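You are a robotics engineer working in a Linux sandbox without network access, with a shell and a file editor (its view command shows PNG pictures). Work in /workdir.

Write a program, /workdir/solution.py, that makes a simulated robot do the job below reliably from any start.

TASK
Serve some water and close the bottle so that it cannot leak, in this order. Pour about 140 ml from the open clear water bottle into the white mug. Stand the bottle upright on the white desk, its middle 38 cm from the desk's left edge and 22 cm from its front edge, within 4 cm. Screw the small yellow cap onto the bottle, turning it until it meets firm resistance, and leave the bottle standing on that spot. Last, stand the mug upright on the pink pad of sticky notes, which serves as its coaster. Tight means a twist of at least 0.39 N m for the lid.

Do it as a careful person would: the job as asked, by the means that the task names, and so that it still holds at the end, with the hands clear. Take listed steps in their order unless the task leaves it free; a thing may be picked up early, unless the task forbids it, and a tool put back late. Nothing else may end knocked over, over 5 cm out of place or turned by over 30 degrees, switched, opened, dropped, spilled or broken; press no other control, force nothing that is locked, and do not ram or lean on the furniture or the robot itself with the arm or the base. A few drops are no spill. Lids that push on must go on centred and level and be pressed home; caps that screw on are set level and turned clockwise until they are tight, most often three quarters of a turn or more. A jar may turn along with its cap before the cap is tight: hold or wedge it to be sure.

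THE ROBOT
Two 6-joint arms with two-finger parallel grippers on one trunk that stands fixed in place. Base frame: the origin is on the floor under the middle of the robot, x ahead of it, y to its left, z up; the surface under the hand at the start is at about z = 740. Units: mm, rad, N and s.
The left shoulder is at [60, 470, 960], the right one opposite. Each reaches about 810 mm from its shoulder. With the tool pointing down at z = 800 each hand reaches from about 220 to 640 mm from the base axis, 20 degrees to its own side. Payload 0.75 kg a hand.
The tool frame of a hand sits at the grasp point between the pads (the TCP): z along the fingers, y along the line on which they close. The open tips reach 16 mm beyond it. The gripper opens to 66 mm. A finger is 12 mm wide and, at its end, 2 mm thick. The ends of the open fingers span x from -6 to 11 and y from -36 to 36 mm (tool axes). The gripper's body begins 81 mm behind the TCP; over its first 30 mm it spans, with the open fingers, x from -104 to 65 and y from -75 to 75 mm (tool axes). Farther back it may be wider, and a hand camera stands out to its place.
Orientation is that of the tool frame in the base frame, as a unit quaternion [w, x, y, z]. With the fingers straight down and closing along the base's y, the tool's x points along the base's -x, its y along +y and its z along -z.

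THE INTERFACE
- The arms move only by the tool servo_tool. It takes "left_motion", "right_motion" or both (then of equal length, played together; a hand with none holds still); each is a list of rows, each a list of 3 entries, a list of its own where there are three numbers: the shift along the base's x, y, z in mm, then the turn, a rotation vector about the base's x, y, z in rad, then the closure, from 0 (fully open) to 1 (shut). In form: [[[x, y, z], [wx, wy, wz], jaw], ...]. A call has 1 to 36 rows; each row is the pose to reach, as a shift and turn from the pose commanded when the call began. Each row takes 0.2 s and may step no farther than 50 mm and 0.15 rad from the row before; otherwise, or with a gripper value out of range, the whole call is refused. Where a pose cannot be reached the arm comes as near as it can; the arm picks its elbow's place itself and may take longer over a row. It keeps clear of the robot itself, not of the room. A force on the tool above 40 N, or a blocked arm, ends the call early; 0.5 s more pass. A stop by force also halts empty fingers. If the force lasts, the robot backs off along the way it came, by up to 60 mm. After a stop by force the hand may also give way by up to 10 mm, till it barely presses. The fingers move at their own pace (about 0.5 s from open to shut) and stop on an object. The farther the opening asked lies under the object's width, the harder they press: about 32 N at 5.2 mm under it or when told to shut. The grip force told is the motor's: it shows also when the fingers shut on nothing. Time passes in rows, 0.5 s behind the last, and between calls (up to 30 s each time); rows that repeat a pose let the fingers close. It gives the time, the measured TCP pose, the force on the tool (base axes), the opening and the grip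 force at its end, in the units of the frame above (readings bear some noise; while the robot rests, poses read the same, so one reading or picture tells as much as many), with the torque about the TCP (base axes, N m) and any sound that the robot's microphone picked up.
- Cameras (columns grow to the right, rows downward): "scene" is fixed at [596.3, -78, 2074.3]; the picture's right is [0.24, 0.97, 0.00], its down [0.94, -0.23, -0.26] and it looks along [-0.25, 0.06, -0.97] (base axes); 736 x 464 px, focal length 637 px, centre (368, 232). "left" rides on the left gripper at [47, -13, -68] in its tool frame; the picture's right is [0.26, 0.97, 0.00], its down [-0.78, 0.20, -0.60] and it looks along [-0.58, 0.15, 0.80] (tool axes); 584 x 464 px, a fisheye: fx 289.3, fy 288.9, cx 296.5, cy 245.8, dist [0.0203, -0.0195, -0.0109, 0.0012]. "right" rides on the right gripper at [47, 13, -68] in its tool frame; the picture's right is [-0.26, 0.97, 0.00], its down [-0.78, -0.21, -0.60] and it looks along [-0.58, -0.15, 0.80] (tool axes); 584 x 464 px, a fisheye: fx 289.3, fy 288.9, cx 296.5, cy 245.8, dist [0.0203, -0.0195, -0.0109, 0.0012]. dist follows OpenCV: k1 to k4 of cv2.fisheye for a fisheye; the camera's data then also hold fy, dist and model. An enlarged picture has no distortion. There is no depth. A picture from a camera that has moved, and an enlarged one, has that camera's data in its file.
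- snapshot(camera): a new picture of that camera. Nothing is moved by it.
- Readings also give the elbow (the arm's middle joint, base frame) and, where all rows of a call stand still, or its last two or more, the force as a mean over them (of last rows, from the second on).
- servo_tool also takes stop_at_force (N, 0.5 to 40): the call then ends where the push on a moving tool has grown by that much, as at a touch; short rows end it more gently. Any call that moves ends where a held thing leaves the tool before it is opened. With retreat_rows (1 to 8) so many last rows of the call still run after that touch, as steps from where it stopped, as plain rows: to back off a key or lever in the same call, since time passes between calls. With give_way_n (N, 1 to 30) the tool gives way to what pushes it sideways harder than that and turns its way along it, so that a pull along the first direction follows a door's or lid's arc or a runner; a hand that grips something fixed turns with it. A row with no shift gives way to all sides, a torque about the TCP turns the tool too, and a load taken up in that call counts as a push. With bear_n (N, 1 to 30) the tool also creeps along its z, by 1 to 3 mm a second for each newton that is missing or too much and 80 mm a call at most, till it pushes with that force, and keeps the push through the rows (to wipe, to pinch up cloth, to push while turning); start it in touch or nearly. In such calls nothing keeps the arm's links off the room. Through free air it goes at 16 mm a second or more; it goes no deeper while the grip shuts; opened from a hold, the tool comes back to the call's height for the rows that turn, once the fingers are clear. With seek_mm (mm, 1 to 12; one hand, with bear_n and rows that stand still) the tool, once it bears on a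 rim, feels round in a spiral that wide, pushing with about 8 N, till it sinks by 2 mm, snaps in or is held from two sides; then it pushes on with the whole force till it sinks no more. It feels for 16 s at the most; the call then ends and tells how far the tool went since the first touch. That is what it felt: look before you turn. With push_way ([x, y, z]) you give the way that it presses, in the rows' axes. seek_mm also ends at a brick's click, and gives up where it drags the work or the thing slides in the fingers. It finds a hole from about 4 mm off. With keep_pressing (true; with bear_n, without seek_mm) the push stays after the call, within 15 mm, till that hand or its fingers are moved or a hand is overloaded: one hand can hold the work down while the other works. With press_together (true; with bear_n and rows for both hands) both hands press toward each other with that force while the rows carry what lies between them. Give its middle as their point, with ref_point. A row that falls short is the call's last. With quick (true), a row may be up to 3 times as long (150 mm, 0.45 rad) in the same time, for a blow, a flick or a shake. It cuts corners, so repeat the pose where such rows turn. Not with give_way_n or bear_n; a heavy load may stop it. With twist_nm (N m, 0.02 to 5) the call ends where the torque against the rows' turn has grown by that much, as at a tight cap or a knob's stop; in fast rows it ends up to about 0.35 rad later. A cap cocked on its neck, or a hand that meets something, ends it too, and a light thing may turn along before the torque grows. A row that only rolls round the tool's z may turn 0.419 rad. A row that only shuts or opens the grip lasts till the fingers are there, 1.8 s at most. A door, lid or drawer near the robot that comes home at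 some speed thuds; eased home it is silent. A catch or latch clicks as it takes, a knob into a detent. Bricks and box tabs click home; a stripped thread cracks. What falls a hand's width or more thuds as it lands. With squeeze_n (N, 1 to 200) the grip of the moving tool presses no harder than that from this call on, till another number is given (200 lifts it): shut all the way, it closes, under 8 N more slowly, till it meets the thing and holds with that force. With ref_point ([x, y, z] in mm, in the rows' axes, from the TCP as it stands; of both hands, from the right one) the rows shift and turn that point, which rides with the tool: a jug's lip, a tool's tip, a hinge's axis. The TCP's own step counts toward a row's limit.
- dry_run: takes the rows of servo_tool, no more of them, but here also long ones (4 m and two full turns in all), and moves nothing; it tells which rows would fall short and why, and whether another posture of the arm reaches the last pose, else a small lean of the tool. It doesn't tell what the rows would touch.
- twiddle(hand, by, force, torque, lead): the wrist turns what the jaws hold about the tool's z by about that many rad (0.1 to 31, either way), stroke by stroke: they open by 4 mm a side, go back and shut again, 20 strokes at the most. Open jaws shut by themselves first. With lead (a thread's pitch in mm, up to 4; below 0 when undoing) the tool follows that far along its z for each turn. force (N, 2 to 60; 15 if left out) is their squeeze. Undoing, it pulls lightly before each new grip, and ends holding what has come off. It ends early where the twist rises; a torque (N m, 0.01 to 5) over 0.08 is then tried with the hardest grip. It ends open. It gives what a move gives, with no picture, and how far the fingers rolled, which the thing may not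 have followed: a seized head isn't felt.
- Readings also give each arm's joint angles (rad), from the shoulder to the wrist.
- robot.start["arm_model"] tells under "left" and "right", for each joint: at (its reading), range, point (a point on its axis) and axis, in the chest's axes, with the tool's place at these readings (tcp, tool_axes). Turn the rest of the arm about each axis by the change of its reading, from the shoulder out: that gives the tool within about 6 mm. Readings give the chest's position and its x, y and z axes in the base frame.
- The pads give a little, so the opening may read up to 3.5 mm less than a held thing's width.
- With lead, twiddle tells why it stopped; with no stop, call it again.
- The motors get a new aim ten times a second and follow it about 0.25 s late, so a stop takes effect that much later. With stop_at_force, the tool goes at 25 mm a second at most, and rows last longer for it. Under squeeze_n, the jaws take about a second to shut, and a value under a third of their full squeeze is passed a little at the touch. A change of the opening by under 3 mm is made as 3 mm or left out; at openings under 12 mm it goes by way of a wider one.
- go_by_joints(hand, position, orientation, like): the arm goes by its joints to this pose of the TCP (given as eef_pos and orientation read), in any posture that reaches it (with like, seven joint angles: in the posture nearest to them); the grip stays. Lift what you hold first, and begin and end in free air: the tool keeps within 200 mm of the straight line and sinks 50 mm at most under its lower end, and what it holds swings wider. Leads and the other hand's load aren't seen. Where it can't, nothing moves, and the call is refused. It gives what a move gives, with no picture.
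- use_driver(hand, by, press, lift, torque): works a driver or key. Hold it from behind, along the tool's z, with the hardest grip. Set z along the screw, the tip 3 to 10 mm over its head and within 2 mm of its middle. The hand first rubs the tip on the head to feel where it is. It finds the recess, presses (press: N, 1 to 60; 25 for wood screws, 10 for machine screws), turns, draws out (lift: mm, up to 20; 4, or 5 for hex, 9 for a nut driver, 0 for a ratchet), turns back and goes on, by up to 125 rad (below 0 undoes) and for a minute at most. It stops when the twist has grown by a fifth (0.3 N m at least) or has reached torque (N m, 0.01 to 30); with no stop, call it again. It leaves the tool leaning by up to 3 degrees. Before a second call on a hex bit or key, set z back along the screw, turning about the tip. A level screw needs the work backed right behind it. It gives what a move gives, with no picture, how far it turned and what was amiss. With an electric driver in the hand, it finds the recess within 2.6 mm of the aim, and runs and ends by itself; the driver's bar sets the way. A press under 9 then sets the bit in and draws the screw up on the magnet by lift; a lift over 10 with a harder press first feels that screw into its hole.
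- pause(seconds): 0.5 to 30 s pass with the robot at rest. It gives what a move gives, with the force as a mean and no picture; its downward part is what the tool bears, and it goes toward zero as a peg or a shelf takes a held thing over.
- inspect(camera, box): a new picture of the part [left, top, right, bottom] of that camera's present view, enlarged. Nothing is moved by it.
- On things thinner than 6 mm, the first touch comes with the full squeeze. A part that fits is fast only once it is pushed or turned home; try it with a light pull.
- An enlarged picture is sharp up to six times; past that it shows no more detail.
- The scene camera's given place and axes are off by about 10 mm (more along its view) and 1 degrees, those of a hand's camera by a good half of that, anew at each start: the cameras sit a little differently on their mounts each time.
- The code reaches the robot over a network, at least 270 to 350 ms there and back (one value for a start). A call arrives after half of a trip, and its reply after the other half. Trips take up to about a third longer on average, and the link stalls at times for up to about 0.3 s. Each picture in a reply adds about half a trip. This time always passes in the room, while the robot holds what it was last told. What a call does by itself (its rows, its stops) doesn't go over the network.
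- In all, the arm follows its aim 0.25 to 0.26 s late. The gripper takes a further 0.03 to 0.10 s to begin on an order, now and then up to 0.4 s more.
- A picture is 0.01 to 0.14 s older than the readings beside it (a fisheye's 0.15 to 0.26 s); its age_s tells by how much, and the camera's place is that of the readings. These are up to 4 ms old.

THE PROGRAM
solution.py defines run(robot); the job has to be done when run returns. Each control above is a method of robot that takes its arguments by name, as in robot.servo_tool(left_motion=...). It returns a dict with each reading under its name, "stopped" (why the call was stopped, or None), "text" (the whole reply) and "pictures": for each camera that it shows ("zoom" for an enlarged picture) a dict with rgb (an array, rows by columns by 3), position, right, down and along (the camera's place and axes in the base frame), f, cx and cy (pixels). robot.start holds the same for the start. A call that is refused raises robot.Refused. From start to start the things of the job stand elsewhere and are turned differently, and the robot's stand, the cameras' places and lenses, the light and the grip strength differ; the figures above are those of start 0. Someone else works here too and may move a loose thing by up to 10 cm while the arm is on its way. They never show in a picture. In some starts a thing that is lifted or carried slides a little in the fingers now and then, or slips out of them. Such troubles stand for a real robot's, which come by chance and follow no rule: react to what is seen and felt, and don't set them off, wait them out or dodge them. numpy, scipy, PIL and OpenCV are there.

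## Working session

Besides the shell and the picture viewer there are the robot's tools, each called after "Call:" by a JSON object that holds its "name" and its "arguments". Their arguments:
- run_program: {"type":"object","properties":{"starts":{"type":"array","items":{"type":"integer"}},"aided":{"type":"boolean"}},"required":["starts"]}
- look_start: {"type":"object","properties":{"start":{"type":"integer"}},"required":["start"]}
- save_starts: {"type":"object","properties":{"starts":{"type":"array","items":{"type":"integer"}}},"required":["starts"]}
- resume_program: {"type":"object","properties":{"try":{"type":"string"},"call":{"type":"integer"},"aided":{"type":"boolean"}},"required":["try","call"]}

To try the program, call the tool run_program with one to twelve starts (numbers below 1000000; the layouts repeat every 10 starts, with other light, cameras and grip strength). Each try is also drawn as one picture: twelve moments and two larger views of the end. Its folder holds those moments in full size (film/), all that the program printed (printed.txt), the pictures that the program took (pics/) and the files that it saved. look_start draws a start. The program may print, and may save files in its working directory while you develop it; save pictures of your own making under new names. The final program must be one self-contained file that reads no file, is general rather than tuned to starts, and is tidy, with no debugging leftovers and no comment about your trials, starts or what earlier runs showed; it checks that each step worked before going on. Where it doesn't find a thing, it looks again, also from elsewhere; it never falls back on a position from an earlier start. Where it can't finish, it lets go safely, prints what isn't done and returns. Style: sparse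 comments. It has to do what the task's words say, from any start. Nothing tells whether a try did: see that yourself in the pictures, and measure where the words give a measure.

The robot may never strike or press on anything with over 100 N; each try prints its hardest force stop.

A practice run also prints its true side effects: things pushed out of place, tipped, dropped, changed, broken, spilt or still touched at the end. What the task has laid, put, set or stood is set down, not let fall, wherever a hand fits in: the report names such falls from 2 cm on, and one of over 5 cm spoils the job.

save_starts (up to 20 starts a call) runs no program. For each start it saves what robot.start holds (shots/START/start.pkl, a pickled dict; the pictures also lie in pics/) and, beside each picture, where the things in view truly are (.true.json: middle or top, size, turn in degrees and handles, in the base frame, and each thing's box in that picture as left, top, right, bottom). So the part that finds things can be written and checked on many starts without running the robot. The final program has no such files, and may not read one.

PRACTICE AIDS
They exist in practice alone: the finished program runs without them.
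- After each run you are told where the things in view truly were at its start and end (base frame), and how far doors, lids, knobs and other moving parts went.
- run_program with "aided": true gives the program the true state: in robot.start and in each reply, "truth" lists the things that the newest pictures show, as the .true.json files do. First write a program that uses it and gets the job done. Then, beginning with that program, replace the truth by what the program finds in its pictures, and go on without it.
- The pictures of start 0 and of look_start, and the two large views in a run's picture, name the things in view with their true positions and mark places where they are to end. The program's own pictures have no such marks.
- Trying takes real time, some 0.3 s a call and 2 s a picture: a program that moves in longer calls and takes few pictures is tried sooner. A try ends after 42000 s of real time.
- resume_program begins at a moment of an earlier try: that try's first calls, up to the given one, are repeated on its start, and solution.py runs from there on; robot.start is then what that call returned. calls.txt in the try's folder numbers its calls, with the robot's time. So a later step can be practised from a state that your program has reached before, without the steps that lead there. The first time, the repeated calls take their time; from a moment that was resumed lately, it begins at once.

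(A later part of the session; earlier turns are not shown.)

```bash
cd /workdir; cat src/a_geo.py src/c_cal.py src/d_see.py; cat src/dev.sh src/mk.sh src/devrec.py src/t_dev.py
```

```text
import itertools
import math
from contextlib import suppress

import cv2
import numpy as np
from scipy import ndimage
from scipy.spatial import KDTree
from scipy.spatial.transform import Rotation

DEG = math.pi / 180
X, Y, UP = np.eye(3)


class Failed(Exception):
    pass


# ---------------------------------------------------------------- geometry (all of it takes stacks)

def norm(v):
    return np.linalg.norm(v, axis=-1)


def unit(v):
    return np.asarray(v, float) / (norm(v)[..., None] + 1e-12)


def times(k, v):
    return np.asarray(k, float)[..., None] * v


def apply(R, v):
    return np.einsum("...ij,...j->...i", R, v)


def inverse(R):
    return np.swapaxes(R, -1, -2)


def rot(axis, angle=1.0):
    w = times(angle, axis)
    return Rotation.from_rotvec(w.reshape(-1, 3)).as_matrix().reshape(w.shape + (3,))


def log(R):
    return Rotation.from_matrix(R).as_rotvec()


def heading(angle):
    return times(np.cos(angle), X) + times(np.sin(angle), Y)


def bearing(v):
    return np.arctan2(v[..., 1], v[..., 0])


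def wrap(angle):
    return (angle + math.pi) % (2 * math.pi) - math.pi


def flat(v):
    return np.asarray(v, float) * [1, 1, 0]


def circle(n):
    return heading(np.arange(n) * 2 * math.pi / n)


def grid(*axes):
    return np.stack(np.meshgrid(*axes, indexing="ij"), -1).astype(float)


def choices(*axes):
    return grid(*axes).reshape(-1, len(axes)).T


def tool_axes(azimuth, pitch, roll=0.0):
    """Tool pointing along the azimuth and down by the pitch; at roll 0 its camera is underneath."""
    return rot(UP, azimuth) @ rot(Y, np.add(pitch, math.pi / 2)) @ rot(UP, roll)


def between(poses, step, turn):
    """Poses on the straight lines from one given pose to the next."""
    ps, Rs = [poses[0][0][None]], [poses[0][1][None]]
    for (p0, R0), (p1, R1) in zip(poses, poses[1:]):
        w = log(R1 @ R0.T)
        part = np.linspace(0, 1, 1 + max(1, math.ceil(norm(p1 - p0) / step), math.ceil(norm(w) / turn)))[1:]
        ps.append(p0 + times(part, p1 - p0))
        Rs.append(rot(w, part) @ R0)
    return np.concatenate(ps), np.concatenate(Rs)


class Chain:
    """An arm's kinematics, with the elbow up and the wrist bent one way."""
    UPPER, FOREARM, HAND = np.array([59.5, 0, 300]), 300.0, 199.8
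    REACH = norm(UPPER) + FOREARM

    def __init__(self, start, side):
        model, used = start["arm_model"][side], [0, 1, 3, 4, 5, 6]
        self.range, self.offsets = np.array(model["range"])[used].T, np.zeros(6)
        self.shoulder = np.add(model["point"][1], np.round(start["chest position"]))
        self.spin = UP * np.sign(model["axis"][0][2])

    def frames(self, q):
        R1 = rot(self.spin, q[..., 0])
        R3 = R1 @ rot(Y, q[..., 1] + q[..., 2])
        R4 = R3 @ rot(self.spin, q[..., 3])
        R = R4 @ rot(Y, q[..., 4]) @ rot(self.spin, q[..., 5])
        elbow = self.shoulder + R1 @ rot(Y, q[..., 1]) @ self.UPPER
        wrist = elbow + R3[..., 2] * self.FOREARM
        axes = np.stack([R1 @ self.spin, R1 @ Y, R1 @ Y, R3 @ self.spin, R4 @ Y, R @ self.spin], -2)
        points = np.stack(np.broadcast_arrays(self.shoulder, self.shoulder, elbow, wrist, wrist, wrist), -2)
        return wrist + R[..., 2] * self.HAND, R, axes, points

    def fk(self, q):
        return self.frames(q)[:2]

    def ik(self, p, R):
        """The posture for a pose, and its ease: how far it is from the limits, on a scale like mm."""
        w = p - R[..., 2] * self.HAND - self.shoulder
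        out, up, far, upper = norm(w[..., :2]), w[..., 2], norm(w), norm(self.UPPER)
        lean = np.arctan2(out, up) - np.arccos(np.clip((upper ** 2 + far ** 2 - self.FOREARM ** 2) / (2 * upper * far), -1, 1))
        pitch = np.arctan2(out - upper * np.sin(lean), up - upper * np.cos(lean))
        q2, s = lean - math.atan2(self.UPPER[0], self.UPPER[2]), self.spin[2]
        W = inverse(rot(UP, bearing(w)) @ rot(Y, pitch)) @ R
        q = np.stack(np.broadcast_arrays(
            s * bearing(w), q2, pitch - q2, s * np.arctan2(W[..., 1, 2], W[..., 0, 2]),
            np.arccos(np.clip(W[..., 2, 2], -1, 1)), s * np.arctan2(W[..., 2, 1], -W[..., 2, 0])), -1)
        low, high = self.range + self.offsets
        limits = np.minimum(q - low, high - q).min(-1)
        return q, np.minimum(self.REACH - 6 - far, 2 * np.minimum(limits / DEG - 3, q[..., 4] / DEG - 11))


class View:
    """A picture with the place and axes (right, down, along) of its camera."""

    def __init__(self, picture):
        self.rgb = picture["rgb"]
        self.p = np.array(picture["position"], float)
        self.R = Rotation.from_matrix(np.column_stack([picture[k] for k in ("right", "down", "along")])).as_matrix()
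        self.f = np.array([picture["f"], picture.get("fy", picture["f"])])
        self.dist = np.r_[picture["dist"][::-1], 1] if picture.get("model") == "fisheye" else None
        self.c = np.array([picture["cx"], picture["cy"]]) - (0.5 if self.dist is None else 0)
        self.hidden = np.zeros(self.rgb.shape[:2], bool)

    def pixels(self, points):
        d = (np.asarray(points, float) - self.p) @ self.R
        if self.dist is None:
            return self.c + self.f * d[..., :2] / np.maximum(d[..., 2:], 1e-3)
        r = norm(d[..., :2])[..., None] + 1e-9
        angle = np.minimum(np.arctan2(r, d[..., 2:]), 1.35)
        return self.c + self.f * angle * np.polyval(self.dist, angle ** 2) * d[..., :2] / r

    def own_rays(self, pixels):
        m = (np.asarray(pixels, float) - self.c) / self.f
        r = angle = norm(m)[..., None] + 1e-12
        for _ in range(8):
            angle = r / np.polyval(self.dist, angle ** 2)
        return np.concatenate([np.sin(angle) * m / r, np.cos(angle)], -1)

    def sample(self, image, points):
        """The image at a table of points; NaN where they can't be seen."""
        uv = self.pixels(points).astype(np.float32)
        image = np.where(self.hidden, np.nan, image).astype(np.float32)
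        return cv2.remap(image, uv[..., 0], uv[..., 1], cv2.INTER_LINEAR, borderValue=math.nan)


# ---------------------------------------------------------------- calibration

# Places (mm) and azimuth, pitch and roll (degrees) from which the hands survey the desk, and where they wait.
SURVEY = {
    "right": [(300, -200, 1130, 10, 50, -10), (290, 20, 1110, 40, 50, -30), (390, -10, 1080, 30, 70, -40),
              (470, -220, 1070, 70, 90, 0), (440, -170, 1120, 80, 50, 10), (290, -120, 1060, 80, 50, 10),
              (330, -160, 1080, 90, 50, 100), (480, -50, 1080, 10, 50, 100), (290, -30, 1080, -30, 90, 0)],
    "left": [(430, 70, 1110, -20, 70, -80), (310, 80, 1070, -10, 50, 10), (280, 230, 1100, -40, 50, -40),
             (290, 80, 1130, -100, 50, -70), (330, 30, 1050, -70, 90, 0), (440, 0, 1100, -10, 50, 100),
             (430, 210, 1070, -80, 50, 60), (300, 150, 1070, -60, 50, 50), (470, 230, 1100, -70, 50, -30)],
}
PARK = {"right": (330, -430, 1130, 10, 90, 0), "left": (290, 340, 1130, -30, 90, 0)}
ERROR_SPREAD = np.r_[np.array([1, 0.7, 0.8, 2.5, 2.5, 2.5, 0.6, 0.6, 0.6]) * DEG, 6, 6, 6]


def station(spec):
    return np.array(spec[:3], float), tool_axes(*np.array(spec[3:]) * DEG)


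def features(view):
    grey = cv2.cvtColor(view.rgb, cv2.COLOR_RGB2GRAY)
    keys, codes = cv2.SIFT_create(1500, contrastThreshold=0.02).detectAndCompute(grey, np.uint8(~view.hidden))
    return view.own_rays(np.array([k.pt for k in keys]) - 0.25), np.sqrt(codes / codes.sum(1, keepdims=True))


def matches(a, b):
    likeness = a[1] @ b[1].T
    best, top = likeness.argmax(1), np.partition(likeness, -2, axis=1)[:, -2:]
    sure = (1 - top[:, 1] < 0.56 * (1 - top[:, 0])) & (likeness.argmax(0)[best] == np.arange(len(best)))
    pairs = np.hstack([a[0][sure], b[0][best[sure]]])
    return pairs[norm(pairs[:, :3] - pairs[:, 3:]) > 0.015]


def finger_mask(views):
    """The part of a camera's picture that its own fingers and rim hide: it is dark wherever the camera looks."""
    greys = np.array([cv2.blur(v.rgb.max(2), (5, 5)) / np.percentile(v.rgb, 85) for v in views])
    dark = ndimage.binary_opening(np.sort(greys, axis=0)[-2] < 0.3, iterations=2)
    parts = ndimage.label(dark)[0]
    border = np.r_[parts[-3], parts[:, 2], parts[:, -3]]
    return ndimage.binary_dilation(np.isin(parts, border[border > 0]), iterations=5)


def calibrate(arms, views):
    """Fits joint offsets and camera mounts so that the rays to features shared by two views meet."""
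    found = [features(v) for v in views]
    pairs = [(i, j, matches(found[i], found[j])) for i, j in itertools.combinations(range(len(views)), 2)
             if norm(views[i].p - views[j].p) > 30]
    data = np.vstack([np.c_[np.tile([i, j], (len(m), 1)), m] for i, j, m in pairs if len(m) >= 10] + [np.zeros((0, 8))])
    if len(data) < 200:
        raise Failed("the cameras see too little to be calibrated")
    first, second = data[:, :2].T.astype(int)

    def misses(x):
        errors = dict(zip(arms, x.reshape(2, 12) * ERROR_SPREAD))
        p, R = map(np.array, zip(*[v.arm.camera_pose(v, errors[v.arm]) for v in views]))
        a, b = apply(R[first], data[:, 2:5]), apply(R[second], data[:, 5:])
        base = unit(p[first] - p[second])
        ta, tb = np.cross(base, a), np.cross(base, b)
        return (ta * b).sum(1) / np.hypot(norm(ta), norm(tb))

    x = np.zeros(24)
    for scale in np.r_[np.geomspace(0.06, 0.002, 14), [0.002] * 5]:
        miss = misses(x)
        J = np.column_stack([(misses(x + d) - miss) / 1e-3 for d in np.eye(24) * 1e-3])
        weight = 1 / (2 * scale * (1 + (miss / scale) ** 2)) ** 2
        x -= np.linalg.solve(J.T @ (J * weight[:, None]) + np.eye(24), J.T @ (weight * miss) + x)
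    for arm, error in zip(arms, x.reshape(2, 12) * ERROR_SPREAD):
        arm.error, arm.chain.offsets = error, error[:6]
    for view in views:
        view.p, view.R = view.arm.camera_pose(view, view.arm.error)
    dbg("calibration", np.mean(np.abs(misses(x)) < 0.004), len(data))
    if np.mean(np.abs(misses(x)) < 0.004) < 0.3:
        raise Failed("the views don't agree")


# ---------------------------------------------------------------- seeing

def channels(view):
    return cv2.split(cv2.GaussianBlur(view.rgb.astype(np.float32), (0, 0), 0.8))


def yellowness(view):
    r, g, b = channels(view)
    return np.clip((np.minimum(r, g) - b - 0.5 * np.maximum(0.7 * r - g, 0)) / (np.maximum(r, g) + 15), 0.15, 0.55) * 6


def pinkness(view):
    r, g, b = channels(view)
    return (np.minimum((r + b) / 2, np.minimum(r, b) + 10) - g) / (r + 80)


def lightness(view):
    return np.log(sum(channels(view)) + 20) * 6


def plan_cells(centre, span, cell):
    """A level table of points round a centre."""
    return grid(*[np.arange(-s, s + 1, cell) for s in np.broadcast_to(span, 2)], [0])[:, :, 0] + centre


def median_over(views, image, cells):
    stack = np.ma.masked_invalid([view.sample(image(view), cells) for view in views])
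    return np.ma.median(stack, axis=0).filled(np.nan)


class Round:
    """A round thing, known by the outline along which an image is higher inside than outside."""

    def __init__(self, image, radius, thickness, height, clear, above=0):
        self.image, self.radius, self.thickness = image, radius, thickness
        self.height, self.clear, self.above = height, clear, above

    def outline(self, sight, axis):
        """Points on the outline of a short cylinder seen along the sight, and the way out from each."""
        out = circle(48) @ Rotation.align_vectors([axis], [UP])[0].as_matrix().T
        points = out * self.radius - times(np.sign((sight @ axis) * (out @ sight)), axis * self.thickness / 2)
        way = unit(np.cross(np.cross(axis, out), sight))
        return points + axis * self.above, times(np.sign((points * way).sum(1)), way)

    def locate(self, views, guess, span, W=np.eye(3)):
        """The best place within the span of the guess, along the thing's axes, and how clear the outline is there."""
        images, best, span = [self.image(v) for v in views], np.array(guess, float), np.array(span, float)
        step = max(1.0, (np.prod(2 * span + 1) * len(views) / 12000) ** (1 / np.count_nonzero(span)))
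        while True:
            places = best + choices(*[np.arange(-(s // step), s // step + 1) * step for s in span]).T @ W.T
            score, seen = np.zeros(len(places)), np.zeros(len(places))
            for view, image in zip(views, images):
                points, way = self.outline(best - view.p, W[:, 2])
                gap = max(0.8, 0.7 * step, 1.3 * norm(best - view.p) / view.f[0])
                inner, outer = (view.sample(image, places[:, None] + points + way * gap * k) for k in (-1, 1))
                rise = np.tanh(inner - outer)
                score += np.nan_to_num(np.maximum(rise, -0.3 * rise)).mean(1)
                seen += np.isfinite(rise).mean(1)
            score /= np.maximum(seen, max(1, 0.4 * len(views)))
            best = places[score.argmax()]
            if step < 0.25:
                return best, score.max()
            span, step = np.minimum(span, 2.1 * step), step / 2.5

    def search(self, views, centre, span, depth):
        """Tries the likeliest few places of a wide, level field."""
        cell, border = 1.5, 30
        cells = plan_cells(centre, np.add(span, border * cell), cell)
        points, way = self.outline(-UP, UP)
        reach = min(3, self.thickness / 2)
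        steps = np.round(np.stack([points - way * reach, points + way * (reach + 1)], 1)[::2, :, :2] / cell).astype(int)
        rows, columns = np.subtract(cells.shape[:2], 2 * border)
        votes = np.zeros((rows, columns))
        for view in views:
            image, score = view.sample(self.image(view), cells), 0
            for pair in steps + border:
                inner, outer = (image[i:i + rows, j:j + columns] for i, j in pair)
                score = score + np.fmin(np.fmax(inner - outer, -0.2), 0.7)
            votes += ndimage.maximum_filter(np.maximum(score, 0), 3 + 2 * (len(views) > 1))
        peaks = np.argwhere((votes == ndimage.maximum_filter(votes, 21)) & (votes > 0))
        peaks = peaks[np.argsort(-votes[tuple(peaks.T)])[:4]] + border
        return max([self.locate(views, cells[i, j], (6, 6, depth)) for i, j in peaks] + [(centre, 0)], key=lambda f: f[1])


class Rim(Round):
    def outline(self, sight, axis):
        out = circle(60)
        way = unit(np.cross(np.cross(UP, out), unit(sight) * 250 + out * self.radius))
        return np.vstack([out * self.radius + way * k * self.thickness / 2 for k in (1, -1)]), np.vstack([way, -way])


# Each with the height of its middle when it stands on the desk, and the score from which it counts as seen.
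RING = Round(yellowness, 15.5, 4.6, 198.4, 0.25)  # the yellow ring under the bottle's thread
CAPPED = Round(yellowness, 15.3, 18.5, 198.4, 0.35, above=7.3)  # that ring and the cap on top of it
CAP = Round(yellowness, 15.2, 10.5, 6.5, 0.45)
RIM = Rim(lightness, 37.8, 3.1, 93.5, 0.4)


def find_pad(views, centre, span):
    """The middle of a square of the pad's size that is pinker than what lies round it, or None."""
    cells = plan_cells(centre, span, 2)
    pink = median_over(views, pinkness, cells)
    pink = np.where(np.isnan(pink), np.percentile(pink[np.isfinite(pink)].tolist() + [0], 30), pink)
    inside, around = ndimage.minimum_filter(ndimage.uniform_filter(pink, 5), 17), ndimage.uniform_filter(pink, 71)
    rise = ndimage.uniform_filter(inside - around, 5)
    peaks = np.argwhere((rise == ndimage.maximum_filter(rise, 31)) & (rise > 0.008))
    for peak in map(tuple, peaks[np.argsort(-rise[tuple(peaks.T)])[:5]]):
        parts = ndimage.label(ndimage.binary_opening(pink > around[peak] + 0.45 * rise[peak], iterations=2))[0]
        blob = np.argwhere(parts == parts[peak])
        (i, j), sides, _ = cv2.minAreaRect(blob.astype(np.float32))
        if parts[peak] and 31 < min(sides) and max(sides) < 47 and len(blob) > 0.8 * np.prod(sides):
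            return cells[round(i), round(j)]


def desk_corner(views, level):
    """The desk's front left corner, and the ways along its left and its front edge."""
    cells = plan_cells([400, 50, level], (330, 450), 2)
    light = np.nan_to_num(median_over(views, lightness, cells))
    lines = []
    for image, axis, sign in ((light, 0, 1), (light.T, 1, -1)):
        rise = np.clip(sign * (np.roll(image, -2, 0) - np.roll(image, 2, 0)), 0, 3)
        rise[:3] = rise[-3:] = 0
        n = np.arange(image.shape[1])
        sums = np.array([ndimage.map_coordinates(rise, np.broadcast_arrays(
            np.arange(len(image))[:, None] + slope * (n - n.mean()), n), order=1).sum(1) for slope in SLOPES])
        k, i = np.unravel_index(ndimage.gaussian_filter(sums, 1).argmax(), sums.shape)
        if sums[k, i] < 200:
            raise Failed("the desk's edges weren't found")
        lines.append((np.take(cells, i, axis).mean(0), unit(np.eye(3)[1 - axis] + np.eye(3)[axis] * SLOPES[k])))
    (on_front, along_front), (on_left, along_left) = lines
    t = np.linalg.solve(np.column_stack([along_front, -along_left])[:2], (on_left - on_front)[:2])[0]
    return on_front + t * along_front, along_left, -along_front


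SLOPES = np.linspace(-0.2, 0.2, 81)


def clutter(views, corner, along_left, along_front, things):
    """The heights to keep above. Dark things fill what hardly any view shows to be bright, from the desk upward."""
    cells = Room.CELLS + UP * corner[2]
    bright = 0
    for view in views:
        grey = cv2.erode(view.rgb.min(2), np.ones((3, 3), np.uint8))
        bright += view.sample(grey, cells.reshape(len(cells), -1, 3)) > 0.5 * np.percentile(view.rgb.min(2), 85)
    solid = (bright < 2).reshape(cells.shape[:3]) & (Room.CELLS[..., 2] < Room.TALLEST)
    heights = np.logical_and.accumulate(solid, axis=2).sum(2) * Room.CELL
    back, right = (cells[:, :, 0] - corner) @ along_left, (cells[:, :, 0] - corner) @ along_front
    nearest = np.min([norm(flat(cells[:, :, 0] - place)) for place in things], axis=0)
    heights = 0.85 * ndimage.median_filter(ndimage.grey_closing(heights * (nearest > 45), 5), 9)
    heights = np.maximum(heights, 95 * (back > 460)) * (nearest > 60)
    return np.select([right < -70, cells[:, :, 0, 0] < 185, right < 0, back < 30], [300, 110, 70, 0], heights)


def handle_scores(views, rim):
    """For each of 72 directions, how clearly the top of a handle stands out there as a bright bar."""
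    out = circle(72)[:, None]
    spine = rim + np.array([45, 48, 51, 54, 57, 60, 63, 66])[:, None] * out - np.array([7, 6, 6, 6, 7, 8, 10, 12])[:, None] * UP
    across, scores = np.cross(UP, out), []
    for view in views:
        light = lightness(view)
        middle, *sides = (view.sample(light, spine + across * k) for k in (0, -11, 11))
        rise = np.nan_to_num(np.tanh(2 * (middle - np.array(sides)))).mean(2)
        scores.append(rise.min(0) + 0.3 * rise.max(0))
    return np.mean(scores, 0)


def water_line(view, rim):
    """How far under the rim the mug's far wall turns bluish, and how strongly."""
    depths = np.arange(10, 90, 0.5)[:, None]
    wall = rim + heading(bearing(rim - view.p) + np.linspace(-50, 50, 61) * DEG) * 35.3 - times(depths, UP)
    over_rim = wall + times(depths / (view.p[2] - wall[..., 2]), view.p - wall)
    r, g, b = channels(view)
    tint = view.sample(np.log((g + b) / 2 + 2) - np.log(r + 2), wall)
    tint[norm(over_rim - rim) > 33.5] = np.nan
    step = ndimage.correlate1d(tint, np.r_[-np.ones(4), 0, np.ones(4)] / 4, axis=0, mode="nearest")
    step = np.ma.median(np.ma.masked_invalid(step), axis=1).filled(0) * (np.isfinite(step).sum(1) > 12)
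    return depths[step.argmax(), 0], step.max()
/workdir/src/mk.sh "a_geo.py b_arm.py c_cal.py d_see.py e_job.py devrec.py t_dev.py" $1 $2; sh /workdir/src/lib.sh
#!/bin/bash
# usage: mk.sh "files" [run ncalls]
cd /workdir/src; cat $1 > ../solution.py
if [ -n "$2" ]; then sed -i "s/^REPLAY = None/REPLAY = ('$2', $3)/" ../solution.py; fi

import pickle, time
np.set_printoptions(precision=2, suppress=True, linewidth=170)
REPLAY = None
class Rec:
    def __init__(self, robot):
        self._r = robot; self.start = robot.start; self.Refused = robot.Refused; _REC[:] = [self]; self.rec = []; self.notes = []; self.old = []
        if REPLAY:
            d = pickle.load(open(f'/workdir/runs/{REPLAY[0]}/rec.pkl', 'rb')); self.start = d['start']; self.old = d['rec'][:REPLAY[1]]
    def __getattr__(self, name):
        f = getattr(self._r, name)
        def g(**kw):
            i = len(self.rec)
            if i < len(self.old):
                assert self.old[i][0] == name, (i, name, self.old[i][0])
                self.rec.append(self.old[i]); return self.old[i][2]
            r = f(**kw); self.rec.append((name, kw, r)); return r
        return g
    def save(self, **extra):
        pickle.dump(dict(start=self.start, rec=self.rec, notes=self.notes, **extra), open('rec.pkl', 'wb'))
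def dump(v):
    return dict(rgb=v.rgb, p=v.p, R=v.R, f=v.f, c=v.c, dist=v.dist, side=v.arm.side if hasattr(v, 'arm') else 'scene', q=getattr(v, 'q', None), hidden=v.hidden, mount=getattr(v, 'mount', None))
import builtins
_REC = []
def print(*a, **k):
    if _REC and len(_REC[0].rec) < len(_REC[0].old): return
    builtins.print(*a, **k)
def dbg(*a, **k):
    print(f"[{len(_REC[0].rec)}]" if _REC else "", *a, **k)

_run, _look, _views = run, Arm.look, []
def _looking(self, box=None):
    v = _look(self, box); _views.append((len(_REC[0].rec), v)); return v
Arm.look = _looking
def run(robot):
    robot = Rec(robot)
    try:
        _run(robot)
    finally:
        robot.save(views=[(n, dump(v)) for n, v in _views], err={v.arm.side: v.arm.error for _, v in _views})
```

Call:
{"name": "run_program", "arguments": {"starts": [22,28,29], "aided": true}}

```text
start 22: the program ran to its end; ended at 484 s after 247 calls; force stops 0; side effects: none; picture: runs/024_start22/film.png
truly, at the start (base frame, mm): water bottle middle [581.0, -142.0, 846.0], turned 95.0 degrees; mug middle [359.0, -26.0, 787.0], turned 159.0 degrees; white desk top top [580.0, -600.0, 740.0], turned -90.0 degrees; sticky notes middle [398.0, 156.0, 745.0], turned 32.0 degrees; wax heater lid middle [346.0, -344.0, 847.0], turned -90.0 degrees; lid middle [300.0, -190.0, 746.0], turned -90.0 degrees; wax heater middle [346.0, -344.0, 783.0], turned -90.0 degrees; heater dial middle [312.0, -432.0, 786.0], turned to 0.0 degrees (shut 0.0, open 240.0); wax heater cord middle [431.0, -358.0, 747.0]; wax heater plug middle [507.0, -347.0, 760.0], turned -72.0 degrees
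truly, at the end (base frame, mm): water bottle middle [422.0, -126.0, 846.0], turned 80.0 degrees; mug middle [407.0, 179.0, 797.0], turned 70.0 degrees; white desk top top [580.0, -600.0, 740.0], turned -90.0 degrees; sticky notes middle [398.0, 156.0, 745.0], turned 32.0 degrees; wax heater lid middle [346.0, -344.0, 847.0], turned -90.0 degrees; heater dial middle [312.0, -432.0, 786.0], turned to 0.0 degrees (shut 0.0, open 240.0); lid middle [422.0, -126.0, 950.0], turned 148.0 degrees; wax heater middle [346.0, -344.0, 783.0], turned -90.0 degrees; wax heater cord middle [431.0, -358.0, 747.0]; wax heater plug middle [507.0, -347.0, 760.0], turned -72.0 degrees; bag of terminals middle [397.0, -686.0, 787.0], turned -90.0 degrees
truly, parts that move: heater dial turns from 0 (shut) to 240 (open) degrees: 0 at the start, 0 to 0 on the way, 0 at the end; carton flap turns from 0 (shut) to 170 (open) degrees: 26.9 at the start, 26.9 to 26.9 on the way, 26.9 at the end
] lowered 17 [ 0.52  0.09 19.03] [-0.05 -0.41 -0.04] [-7.3, -11.3, 5.7]
[155] lowered 8 [ 0.32 -0.45  8.98] [-0.04 -0.39 -0.02] [-6.9, -11.8, 6.0]
[156] lowered -1 [1.09 0.5  1.55] [-0.18 -0.45  0.19] [-6.5, -12.0, 8.5]
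[157] lowered -10 [3.34 1.76 0.96] [-0.24 -1.02  0.36] [-7.2, -13.0, 15.4]
[161] look right bottle [ 423.6  -130.98  939.36] [ 4.67 -1.35  1.16] 0.72 True
[161] == closing the bottle 281.7
[163] look right cap [ 297.3  -190.45  745.89] [-0.35  0.27  0.  ] 0.89 False
[165] look right cap [ 296.93 -191.22  745.89] [-0.37 -0.77  0.  ] 0.85 False
[170] took cap 30.7 [0.83 1.59 1.64] 69.6047746942895 -1.0
[174] look left bottle [ 429.56 -135.79  935.64] [10.31 -6.85 -2.56] 0.67 True
[176] look left bottle [ 423.81 -130.    938.8 ] [ 3.83 -1.96  0.6 ] 0.94 True
[181] took bottle 56.6 [-1.13 -0.21 -1.03] -44.04417137867726 -0.13917310096006547
[185] align [-1.08  0.56 -0.16] 0.82 [ 0.16 -2.6   0.  ] 0.53
[190] seated 0 [ 0.07  0.48 -0.63] [13.1, 12.0, 16.2]
[192] turn 60 0.04 None [0.61 0.8  0.95] [0.13, 0.21, -0.2] 56.6
[193] turn 120 0.08 None [0.5  1.08 0.67] [0.13, 0.08, -0.08] 56.6
[194] turn 180 0.1 None [-0.74  1.11  0.56] [0.31, 0.23, -0.12] 56.6
[195] turn 240 0.09 None [-1.96  0.26  0.57] [0.0, -0.13, -0.03] 56.6
[196] turn 254 -0.35 stopped in row 5 (right hand): the torque grew by the amount asked; the commanded pose is now the measured one [-1.98  0.18  0.6 ] [0.11, 0.06, 0.22] 56.6
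[197] turn 258 0.52 None [0.38 1.21 0.52] [-0.15, -0.11, -0.33] 56.6
[198] turn 262 0.41 None [0.56 1.83 0.89] [-0.16, -0.12, -0.04] 56.1
[199] turn 266 0.66 None [0.03 2.53 1.32] [-0.01, 0.14, -0.64] 55.6
[199] == letting go of the bottle 375.4
[215] find bottle [ 420.02 -128.18  938.5 ] 0.8405679630327828
[216] == standing the mug on the pad 418.4
[218] look left mug [369.74  49.38 833.3 ] [-0.17  1.8   0.  ] 0.64 False
[220] look left mug [369.65  50.33 833.3 ] [-0.09  0.95  0.  ] 0.48 False
[223] took mug 3.8 [ 1.05  1.35 -0.04] -29.999999999999996 -1.0
[226] pad [398.  156.  748.3] [396.  154.  748.3]
[228] lowered 27 [-0.81  0.95 24.61] [0.43 0.47 0.19] [0.8, -1.3, 2.9]
[229] lowered 18 [-1.3   1.59 15.42] [0.31 0.24 0.21] [2.2, -1.9, 2.0]
[230] lowered 9 [-0.79  0.53  5.94] [0.32 0.23 0.22] [1.6, -1.0, 1.8]
[231] lowered 0 [ 0.13 -0.55  3.04] [-0.05 -0.04  0.22] [0.6, 0.1, 9.5]
[235] look left mug [400.24 159.89 843.3 ] [3.   5.33 0.  ] 0.48 False
[236] == clearing the hands 454.1
[246] find bottle [ 419.28 -128.68  939.18] 0.8156336055526252
Done.

start 28: the program ran to its end; ended at 457 s after 229 calls; force stops 0; side effects: none; picture: runs/024_start28/film.png
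truly, at the start (base frame, mm): water bottle middle [611.0, -23.0, 846.0], turned 84.0 degrees; mug middle [368.0, 129.0, 787.0], turned -1.0 degrees; white desk top top [630.0, -500.0, 740.0], turned -90.0 degrees; sticky notes middle [452.0, 261.0, 745.0], turned -134.0 degrees; wax heater lid middle [396.0, -244.0, 847.0], turned -90.0 degrees; lid middle [350.0, -90.0, 746.0], turned -90.0 degrees; wax heater middle [396.0, -244.0, 783.0], turned -90.0 degrees; heater dial middle [362.0, -332.0, 786.0], turned to 0.0 degrees (shut 0.0, open 240.0); wax heater cord middle [481.0, -258.0, 747.0]
truly, at the end (base frame, mm): water bottle middle [458.0, -44.0, 846.0], turned 62.0 degrees; mug middle [473.0, 258.0, 797.0], turned -14.0 degrees; white desk top top [630.0, -500.0, 740.0], turned -90.0 degrees; sticky notes middle [457.0, 262.0, 745.0], turned -124.0 degrees; wax heater lid middle [396.0, -244.0, 847.0], turned -90.0 degrees; heater dial middle [362.0, -332.0, 786.0], turned to 0.0 degrees (shut 0.0, open 240.0); bag of terminals middle [447.0, -586.0, 787.0], turned -90.0 degrees; wax heater middle [396.0, -244.0, 783.0], turned -90.0 degrees; lid middle [458.0, -44.0, 950.0], turned 127.0 degrees; wax heater cord middle [481.0, -258.0, 747.0]
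truly, parts that move: heater dial turns from 0 (shut) to 240 (open) degrees: 0 at the start, 0 to 0 on the way, 0 at the end; carton flap turns from 0 (shut) to 170 (open) degrees: 26.9 at the start, 26.9 to 26.9 on the way, 26.9 at the end
0.82] [ 0.08 -0.4  -0.45] [-7.0, -12.3, 6.9]
[127] lowered -10 [ 2.48  0.96 -1.68] [-0.06 -1.25 -0.2 ] [-7.3, -13.2, 10.2]
[131] look right bottle [473.7  -42.18 941.09] [18.29 -0.79 -0.16] 0.79 True
[131] == closing the bottle 231.2
[133] look right cap [349.61 -86.2  747.62] [0.71 2.2  0.  ] 0.82 False
[135] look right cap [349.66 -86.49 747.62] [ 0.04 -0.29  0.  ] 0.78 False
[139] took cap 30.7 [0.46 2.61 0.65] -37.12941649900596 -0.9510565162951536
[143] look left bottle [461.83 -45.98 940.25] [ 6.29 -2.59 -1.  ] 0.77 True
[145] look left bottle [469.31 -47.47 942.25] [13.84 -3.89  1.  ] 0.96 True
[153] took bottle 56.6 [-0.49  0.25  1.16] -22.387724611930185 -0.13917310096006547
[156] align [-0.44  0.4   2.  ] 0.88 [4.   3.68 0.  ] 0.37
[160] seated 0 [-0.04  1.01 -0.79] [4.7, 4.5, -1.3]
[162] turn 60 0.08 None [ 1.03 -0.41  1.26] [-0.04, -0.2, 0.17] 56.4
[163] turn 95 0.02 None [ 1.08 -1.26  1.23] [-0.02, 0.15, -0.08] 56.4
[168] turn 155 0.18 None [0.09 0.38 1.12] [0.12, -0.03, -0.16] 56.2
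[169] turn 159 0.1 None [-0.19  0.14  1.19] [0.05, -0.24, 0.01] 56.2
[170] turn 189 0.2 None [-0.85 -0.28  1.33] [0.16, -0.25, -0.02] 56.2
[175] turn 202 -0.02 stopped in row 5 (right hand): the torque grew by the amount asked; the commanded pose is now the measured one [-0.98 -0.07  1.08] [0.07, 0.21, -0.11] 56.2
[176] turn 206 0.05 None [-0.05  0.69  1.  ] [-0.04, 0.42, -0.31] 56.2
[177] turn 253 -0.19 stopped in row 13 (right hand): the torque grew by the amount asked; the commanded pose is now the measured one [0.69 1.52 1.08] [0.09, 0.25, -0.09] 56.2
[178] turn 257 0.38 None [-0.78  0.99  1.61] [-0.13, -0.16, -0.36] 55.9
[179] turn 261 0.53 None [-1.16  0.75  1.94] [-0.05, -0.09, -0.41] 55.9
[180] turn 265 0.56 None [-2.56  1.5   2.24] [-0.12, 0.05, -0.46] 55.7
[180] == letting go of the bottle 344.4
[196] find bottle [456.42 -40.82 940.71] 0.7795462012290955
[197] == standing the mug on the pad 390.1
[199] look left mug [348.1  129.57 837.55] [0.62 0.04 0.  ] 0.62 False
[201] look left mug [347.8  129.82 837.55] [-0.31  0.25  0.  ] 0.51 False
[207] took mug 4.6 [-0.67 -0.09 -1.62] -80.0 -1.0
[210] pad [454.   266.   751.35] [448.   262.   751.35]
[212] lowered 27 [-1.33 -0.1  30.21] [-0.14 -0.12 -0.03] [-1.9, 1.3, 9.1]
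[213] lowered 18 [ 1.03 -1.94 28.22] [-0.64 -0.76  0.06] [0.2, -1.5, 22.1]
[217] look left mug [452.6  262.15 846.35] [0.92 0.05 0.  ] 0.5 False
[218] == clearing the hands 425.9
[228] find bottle [456.42 -40.82 940.91] 0.785254975159963
Done.

start 29: the program ran to its end; ended at 659 s after 318 calls; force stops 1, the hardest at 40 N; side effects: none; picture: runs/024_start29/film.png
truly, at the start (base frame, mm): water bottle middle [624.0, -82.0, 846.0], turned -151.0 degrees; mug middle [553.0, 161.0, 787.0], turned 31.0 degrees; white desk top top [630.0, -550.0, 740.0], turned -90.0 degrees; sticky notes middle [367.0, 155.0, 745.0], turned -21.0 degrees; wax heater lid middle [396.0, -294.0, 847.0], turned -90.0 degrees; lid middle [350.0, -140.0, 746.0], turned -90.0 degrees; wax heater middle [396.0, -294.0, 783.0], turned -90.0 degrees; heater dial middle [362.0, -382.0, 786.0], turned to 0.0 degrees (shut 0.0, open 240.0); wax heater cord middle [481.0, -308.0, 747.0]; wax heater plug middle [556.0, -297.0, 760.0], turned -72.0 degrees
truly, at the end (base frame, mm): water bottle middle [458.0, -92.0, 846.0], turned -168.0 degrees; mug middle [385.0, 170.0, 797.0], turned 31.0 degrees; white desk top top [630.0, -550.0, 740.0], turned -90.0 degrees; sticky notes middle [367.0, 155.0, 745.0], turned -21.0 degrees; wax heater lid middle [396.0, -294.0, 847.0], turned -90.0 degrees; heater dial middle [362.0, -382.0, 786.0], turned to 0.0 degrees (shut 0.0, open 240.0); wax heater middle [396.0, -294.0, 783.0], turned -90.0 degrees; lid middle [458.0, -92.0, 950.0], turned -15.0 degrees; bag of terminals middle [447.0, -636.0, 787.0], turned -90.0 degrees; wax heater cord middle [481.0, -308.0, 747.0]
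truly, parts that move: heater dial turns from 0 (shut) to 240 (open) degrees: 0 at the start, 0 to 0 on the way, 0 at the end; carton flap turns from 0 (shut) to 170 (open) degrees: 26.9 at the start, 26.9 to 26.9 on the way, 26.9 at the end
2  0.12] [2.1, 3.9, 5.9]
[219] lowered 18 [ 0.64 -0.93 17.79] [-0.06 -0.11  0.13] [1.6, 2.3, 5.1]
[220] lowered 9 [ 0.57 -1.11  8.49] [-0.05 -0.1   0.15] [1.2, 2.4, 5.4]
[221] lowered 0 [ 0.32 -1.7   0.49] [-0.04 -0.09  0.17] [0.4, 2.3, 7.4]
[222] lowered -9 [ 3.59  2.31 -0.81] [ 0.54 -0.52  0.26] [-7.4, -9.4, 16.8]
[228] look right cap [ 357.08 -135.81  746.61] [0.83 1.44 0.  ] 0.86 False
[230] look right cap [ 356.74 -135.7   746.61] [-0.34  0.11  0.  ] 0.87 False
[234] took cap 30.9 [0.22 0.48 0.38] -31.678327395218837 -0.9848077530122084
[238] look left bottle [ 467.58 -103.22  936.53] [-1.71 -4.31 -2.44] 0.74 True
[240] look left bottle [460.76 -98.31 938.53] [-6.3   4.63 -0.44] 0.65 True
[244] took bottle 53.2 [-0.02 -1.22 -0.11] -34.26760269838568 -0.25881904510252074
[247] align [-1.16  1.16  1.56] 0.86 [-7.24  7.    0.  ] 0.53
[253] seated 0 [-0.1  -0.35  0.07] [27.4, 20.9, 8.9]
[255] turn 60 0.06 None [-0.45  0.4   0.82] [-0.07, -0.3, 0.28] 53.2
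[256] turn 120 0.04 None [-0.37  0.33  0.88] [0.01, -0.11, 0.04] 53.1
[257] turn 175 0.08 None [0.43 0.03 0.45] [-0.02, -0.19, 0.2] 53.1
[263] turn 235 0.08 None [-0.39  1.01  1.  ] [-0.09, -0.36, 0.25] 53.2
[264] turn 254 -0.22 stopped in row 6 (right hand): the torque grew by the amount asked; the commanded pose is now the measured one [-1.04  0.64  0.85] [0.08, 0.13, 0.18] 53.2
[265] turn 258 0.49 None [-0.77  0.79  1.22] [-0.2, 0.0, -0.28] 53.2
[266] turn 262 0.52 None [-1.    1.98  1.26] [-0.31, -0.26, -0.25] 53.3
[267] turn 266 0.61 None [-1.83  2.85  1.77] [-0.21, -0.06, -0.3] 53.2
[267] == letting go of the bottle 552.9
[283] find bottle [461.13 -93.97 938.78] 0.708336075146993
[284] == standing the mug on the pad 593.8
[286] look left mug [476.65  54.38 834.06] [-0.42  0.68  0.  ] 0.69 False
[288] look left mug [476.91  54.68 834.06] [0.26 0.3  0.  ] 0.53 False
[293] took mug 5.6 [ 0.17 -0.68 -2.73] -80.0 -0.9659258262890683
[296] pad [370.   152.   749.06] [370.   152.   749.06]
[298] lowered 29 [-0.63  0.91 26.26] [0.05 0.15 0.05] [2.4, -3.6, 2.8]
[299] lowered 20 [ 0.14  0.92 17.19] [0.18 0.18 0.24] [2.9, -3.3, 3.6]
[300] lowered 11 [0.39 1.05 8.34] [0.1  0.09 0.38] [4.0, -3.7, 3.0]
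[301] lowered 2 [0.49 2.09 0.74] [ 0.27 -0.02  0.66] [3.7, -3.1, 6.3]
[302] lowered -7 [2.17 1.26 1.01] [-0.38 -0.26  0.78] [-3.4, 5.2, 20.8]
[306] look left mug [373.36 153.68 844.06] [ 1.25 -0.06  0.  ] 0.54 False
[307] == clearing the hands 632.0
[317] find bottle [461.23 -93.97 938.7 ] 0.7175900439421335
Done.
```

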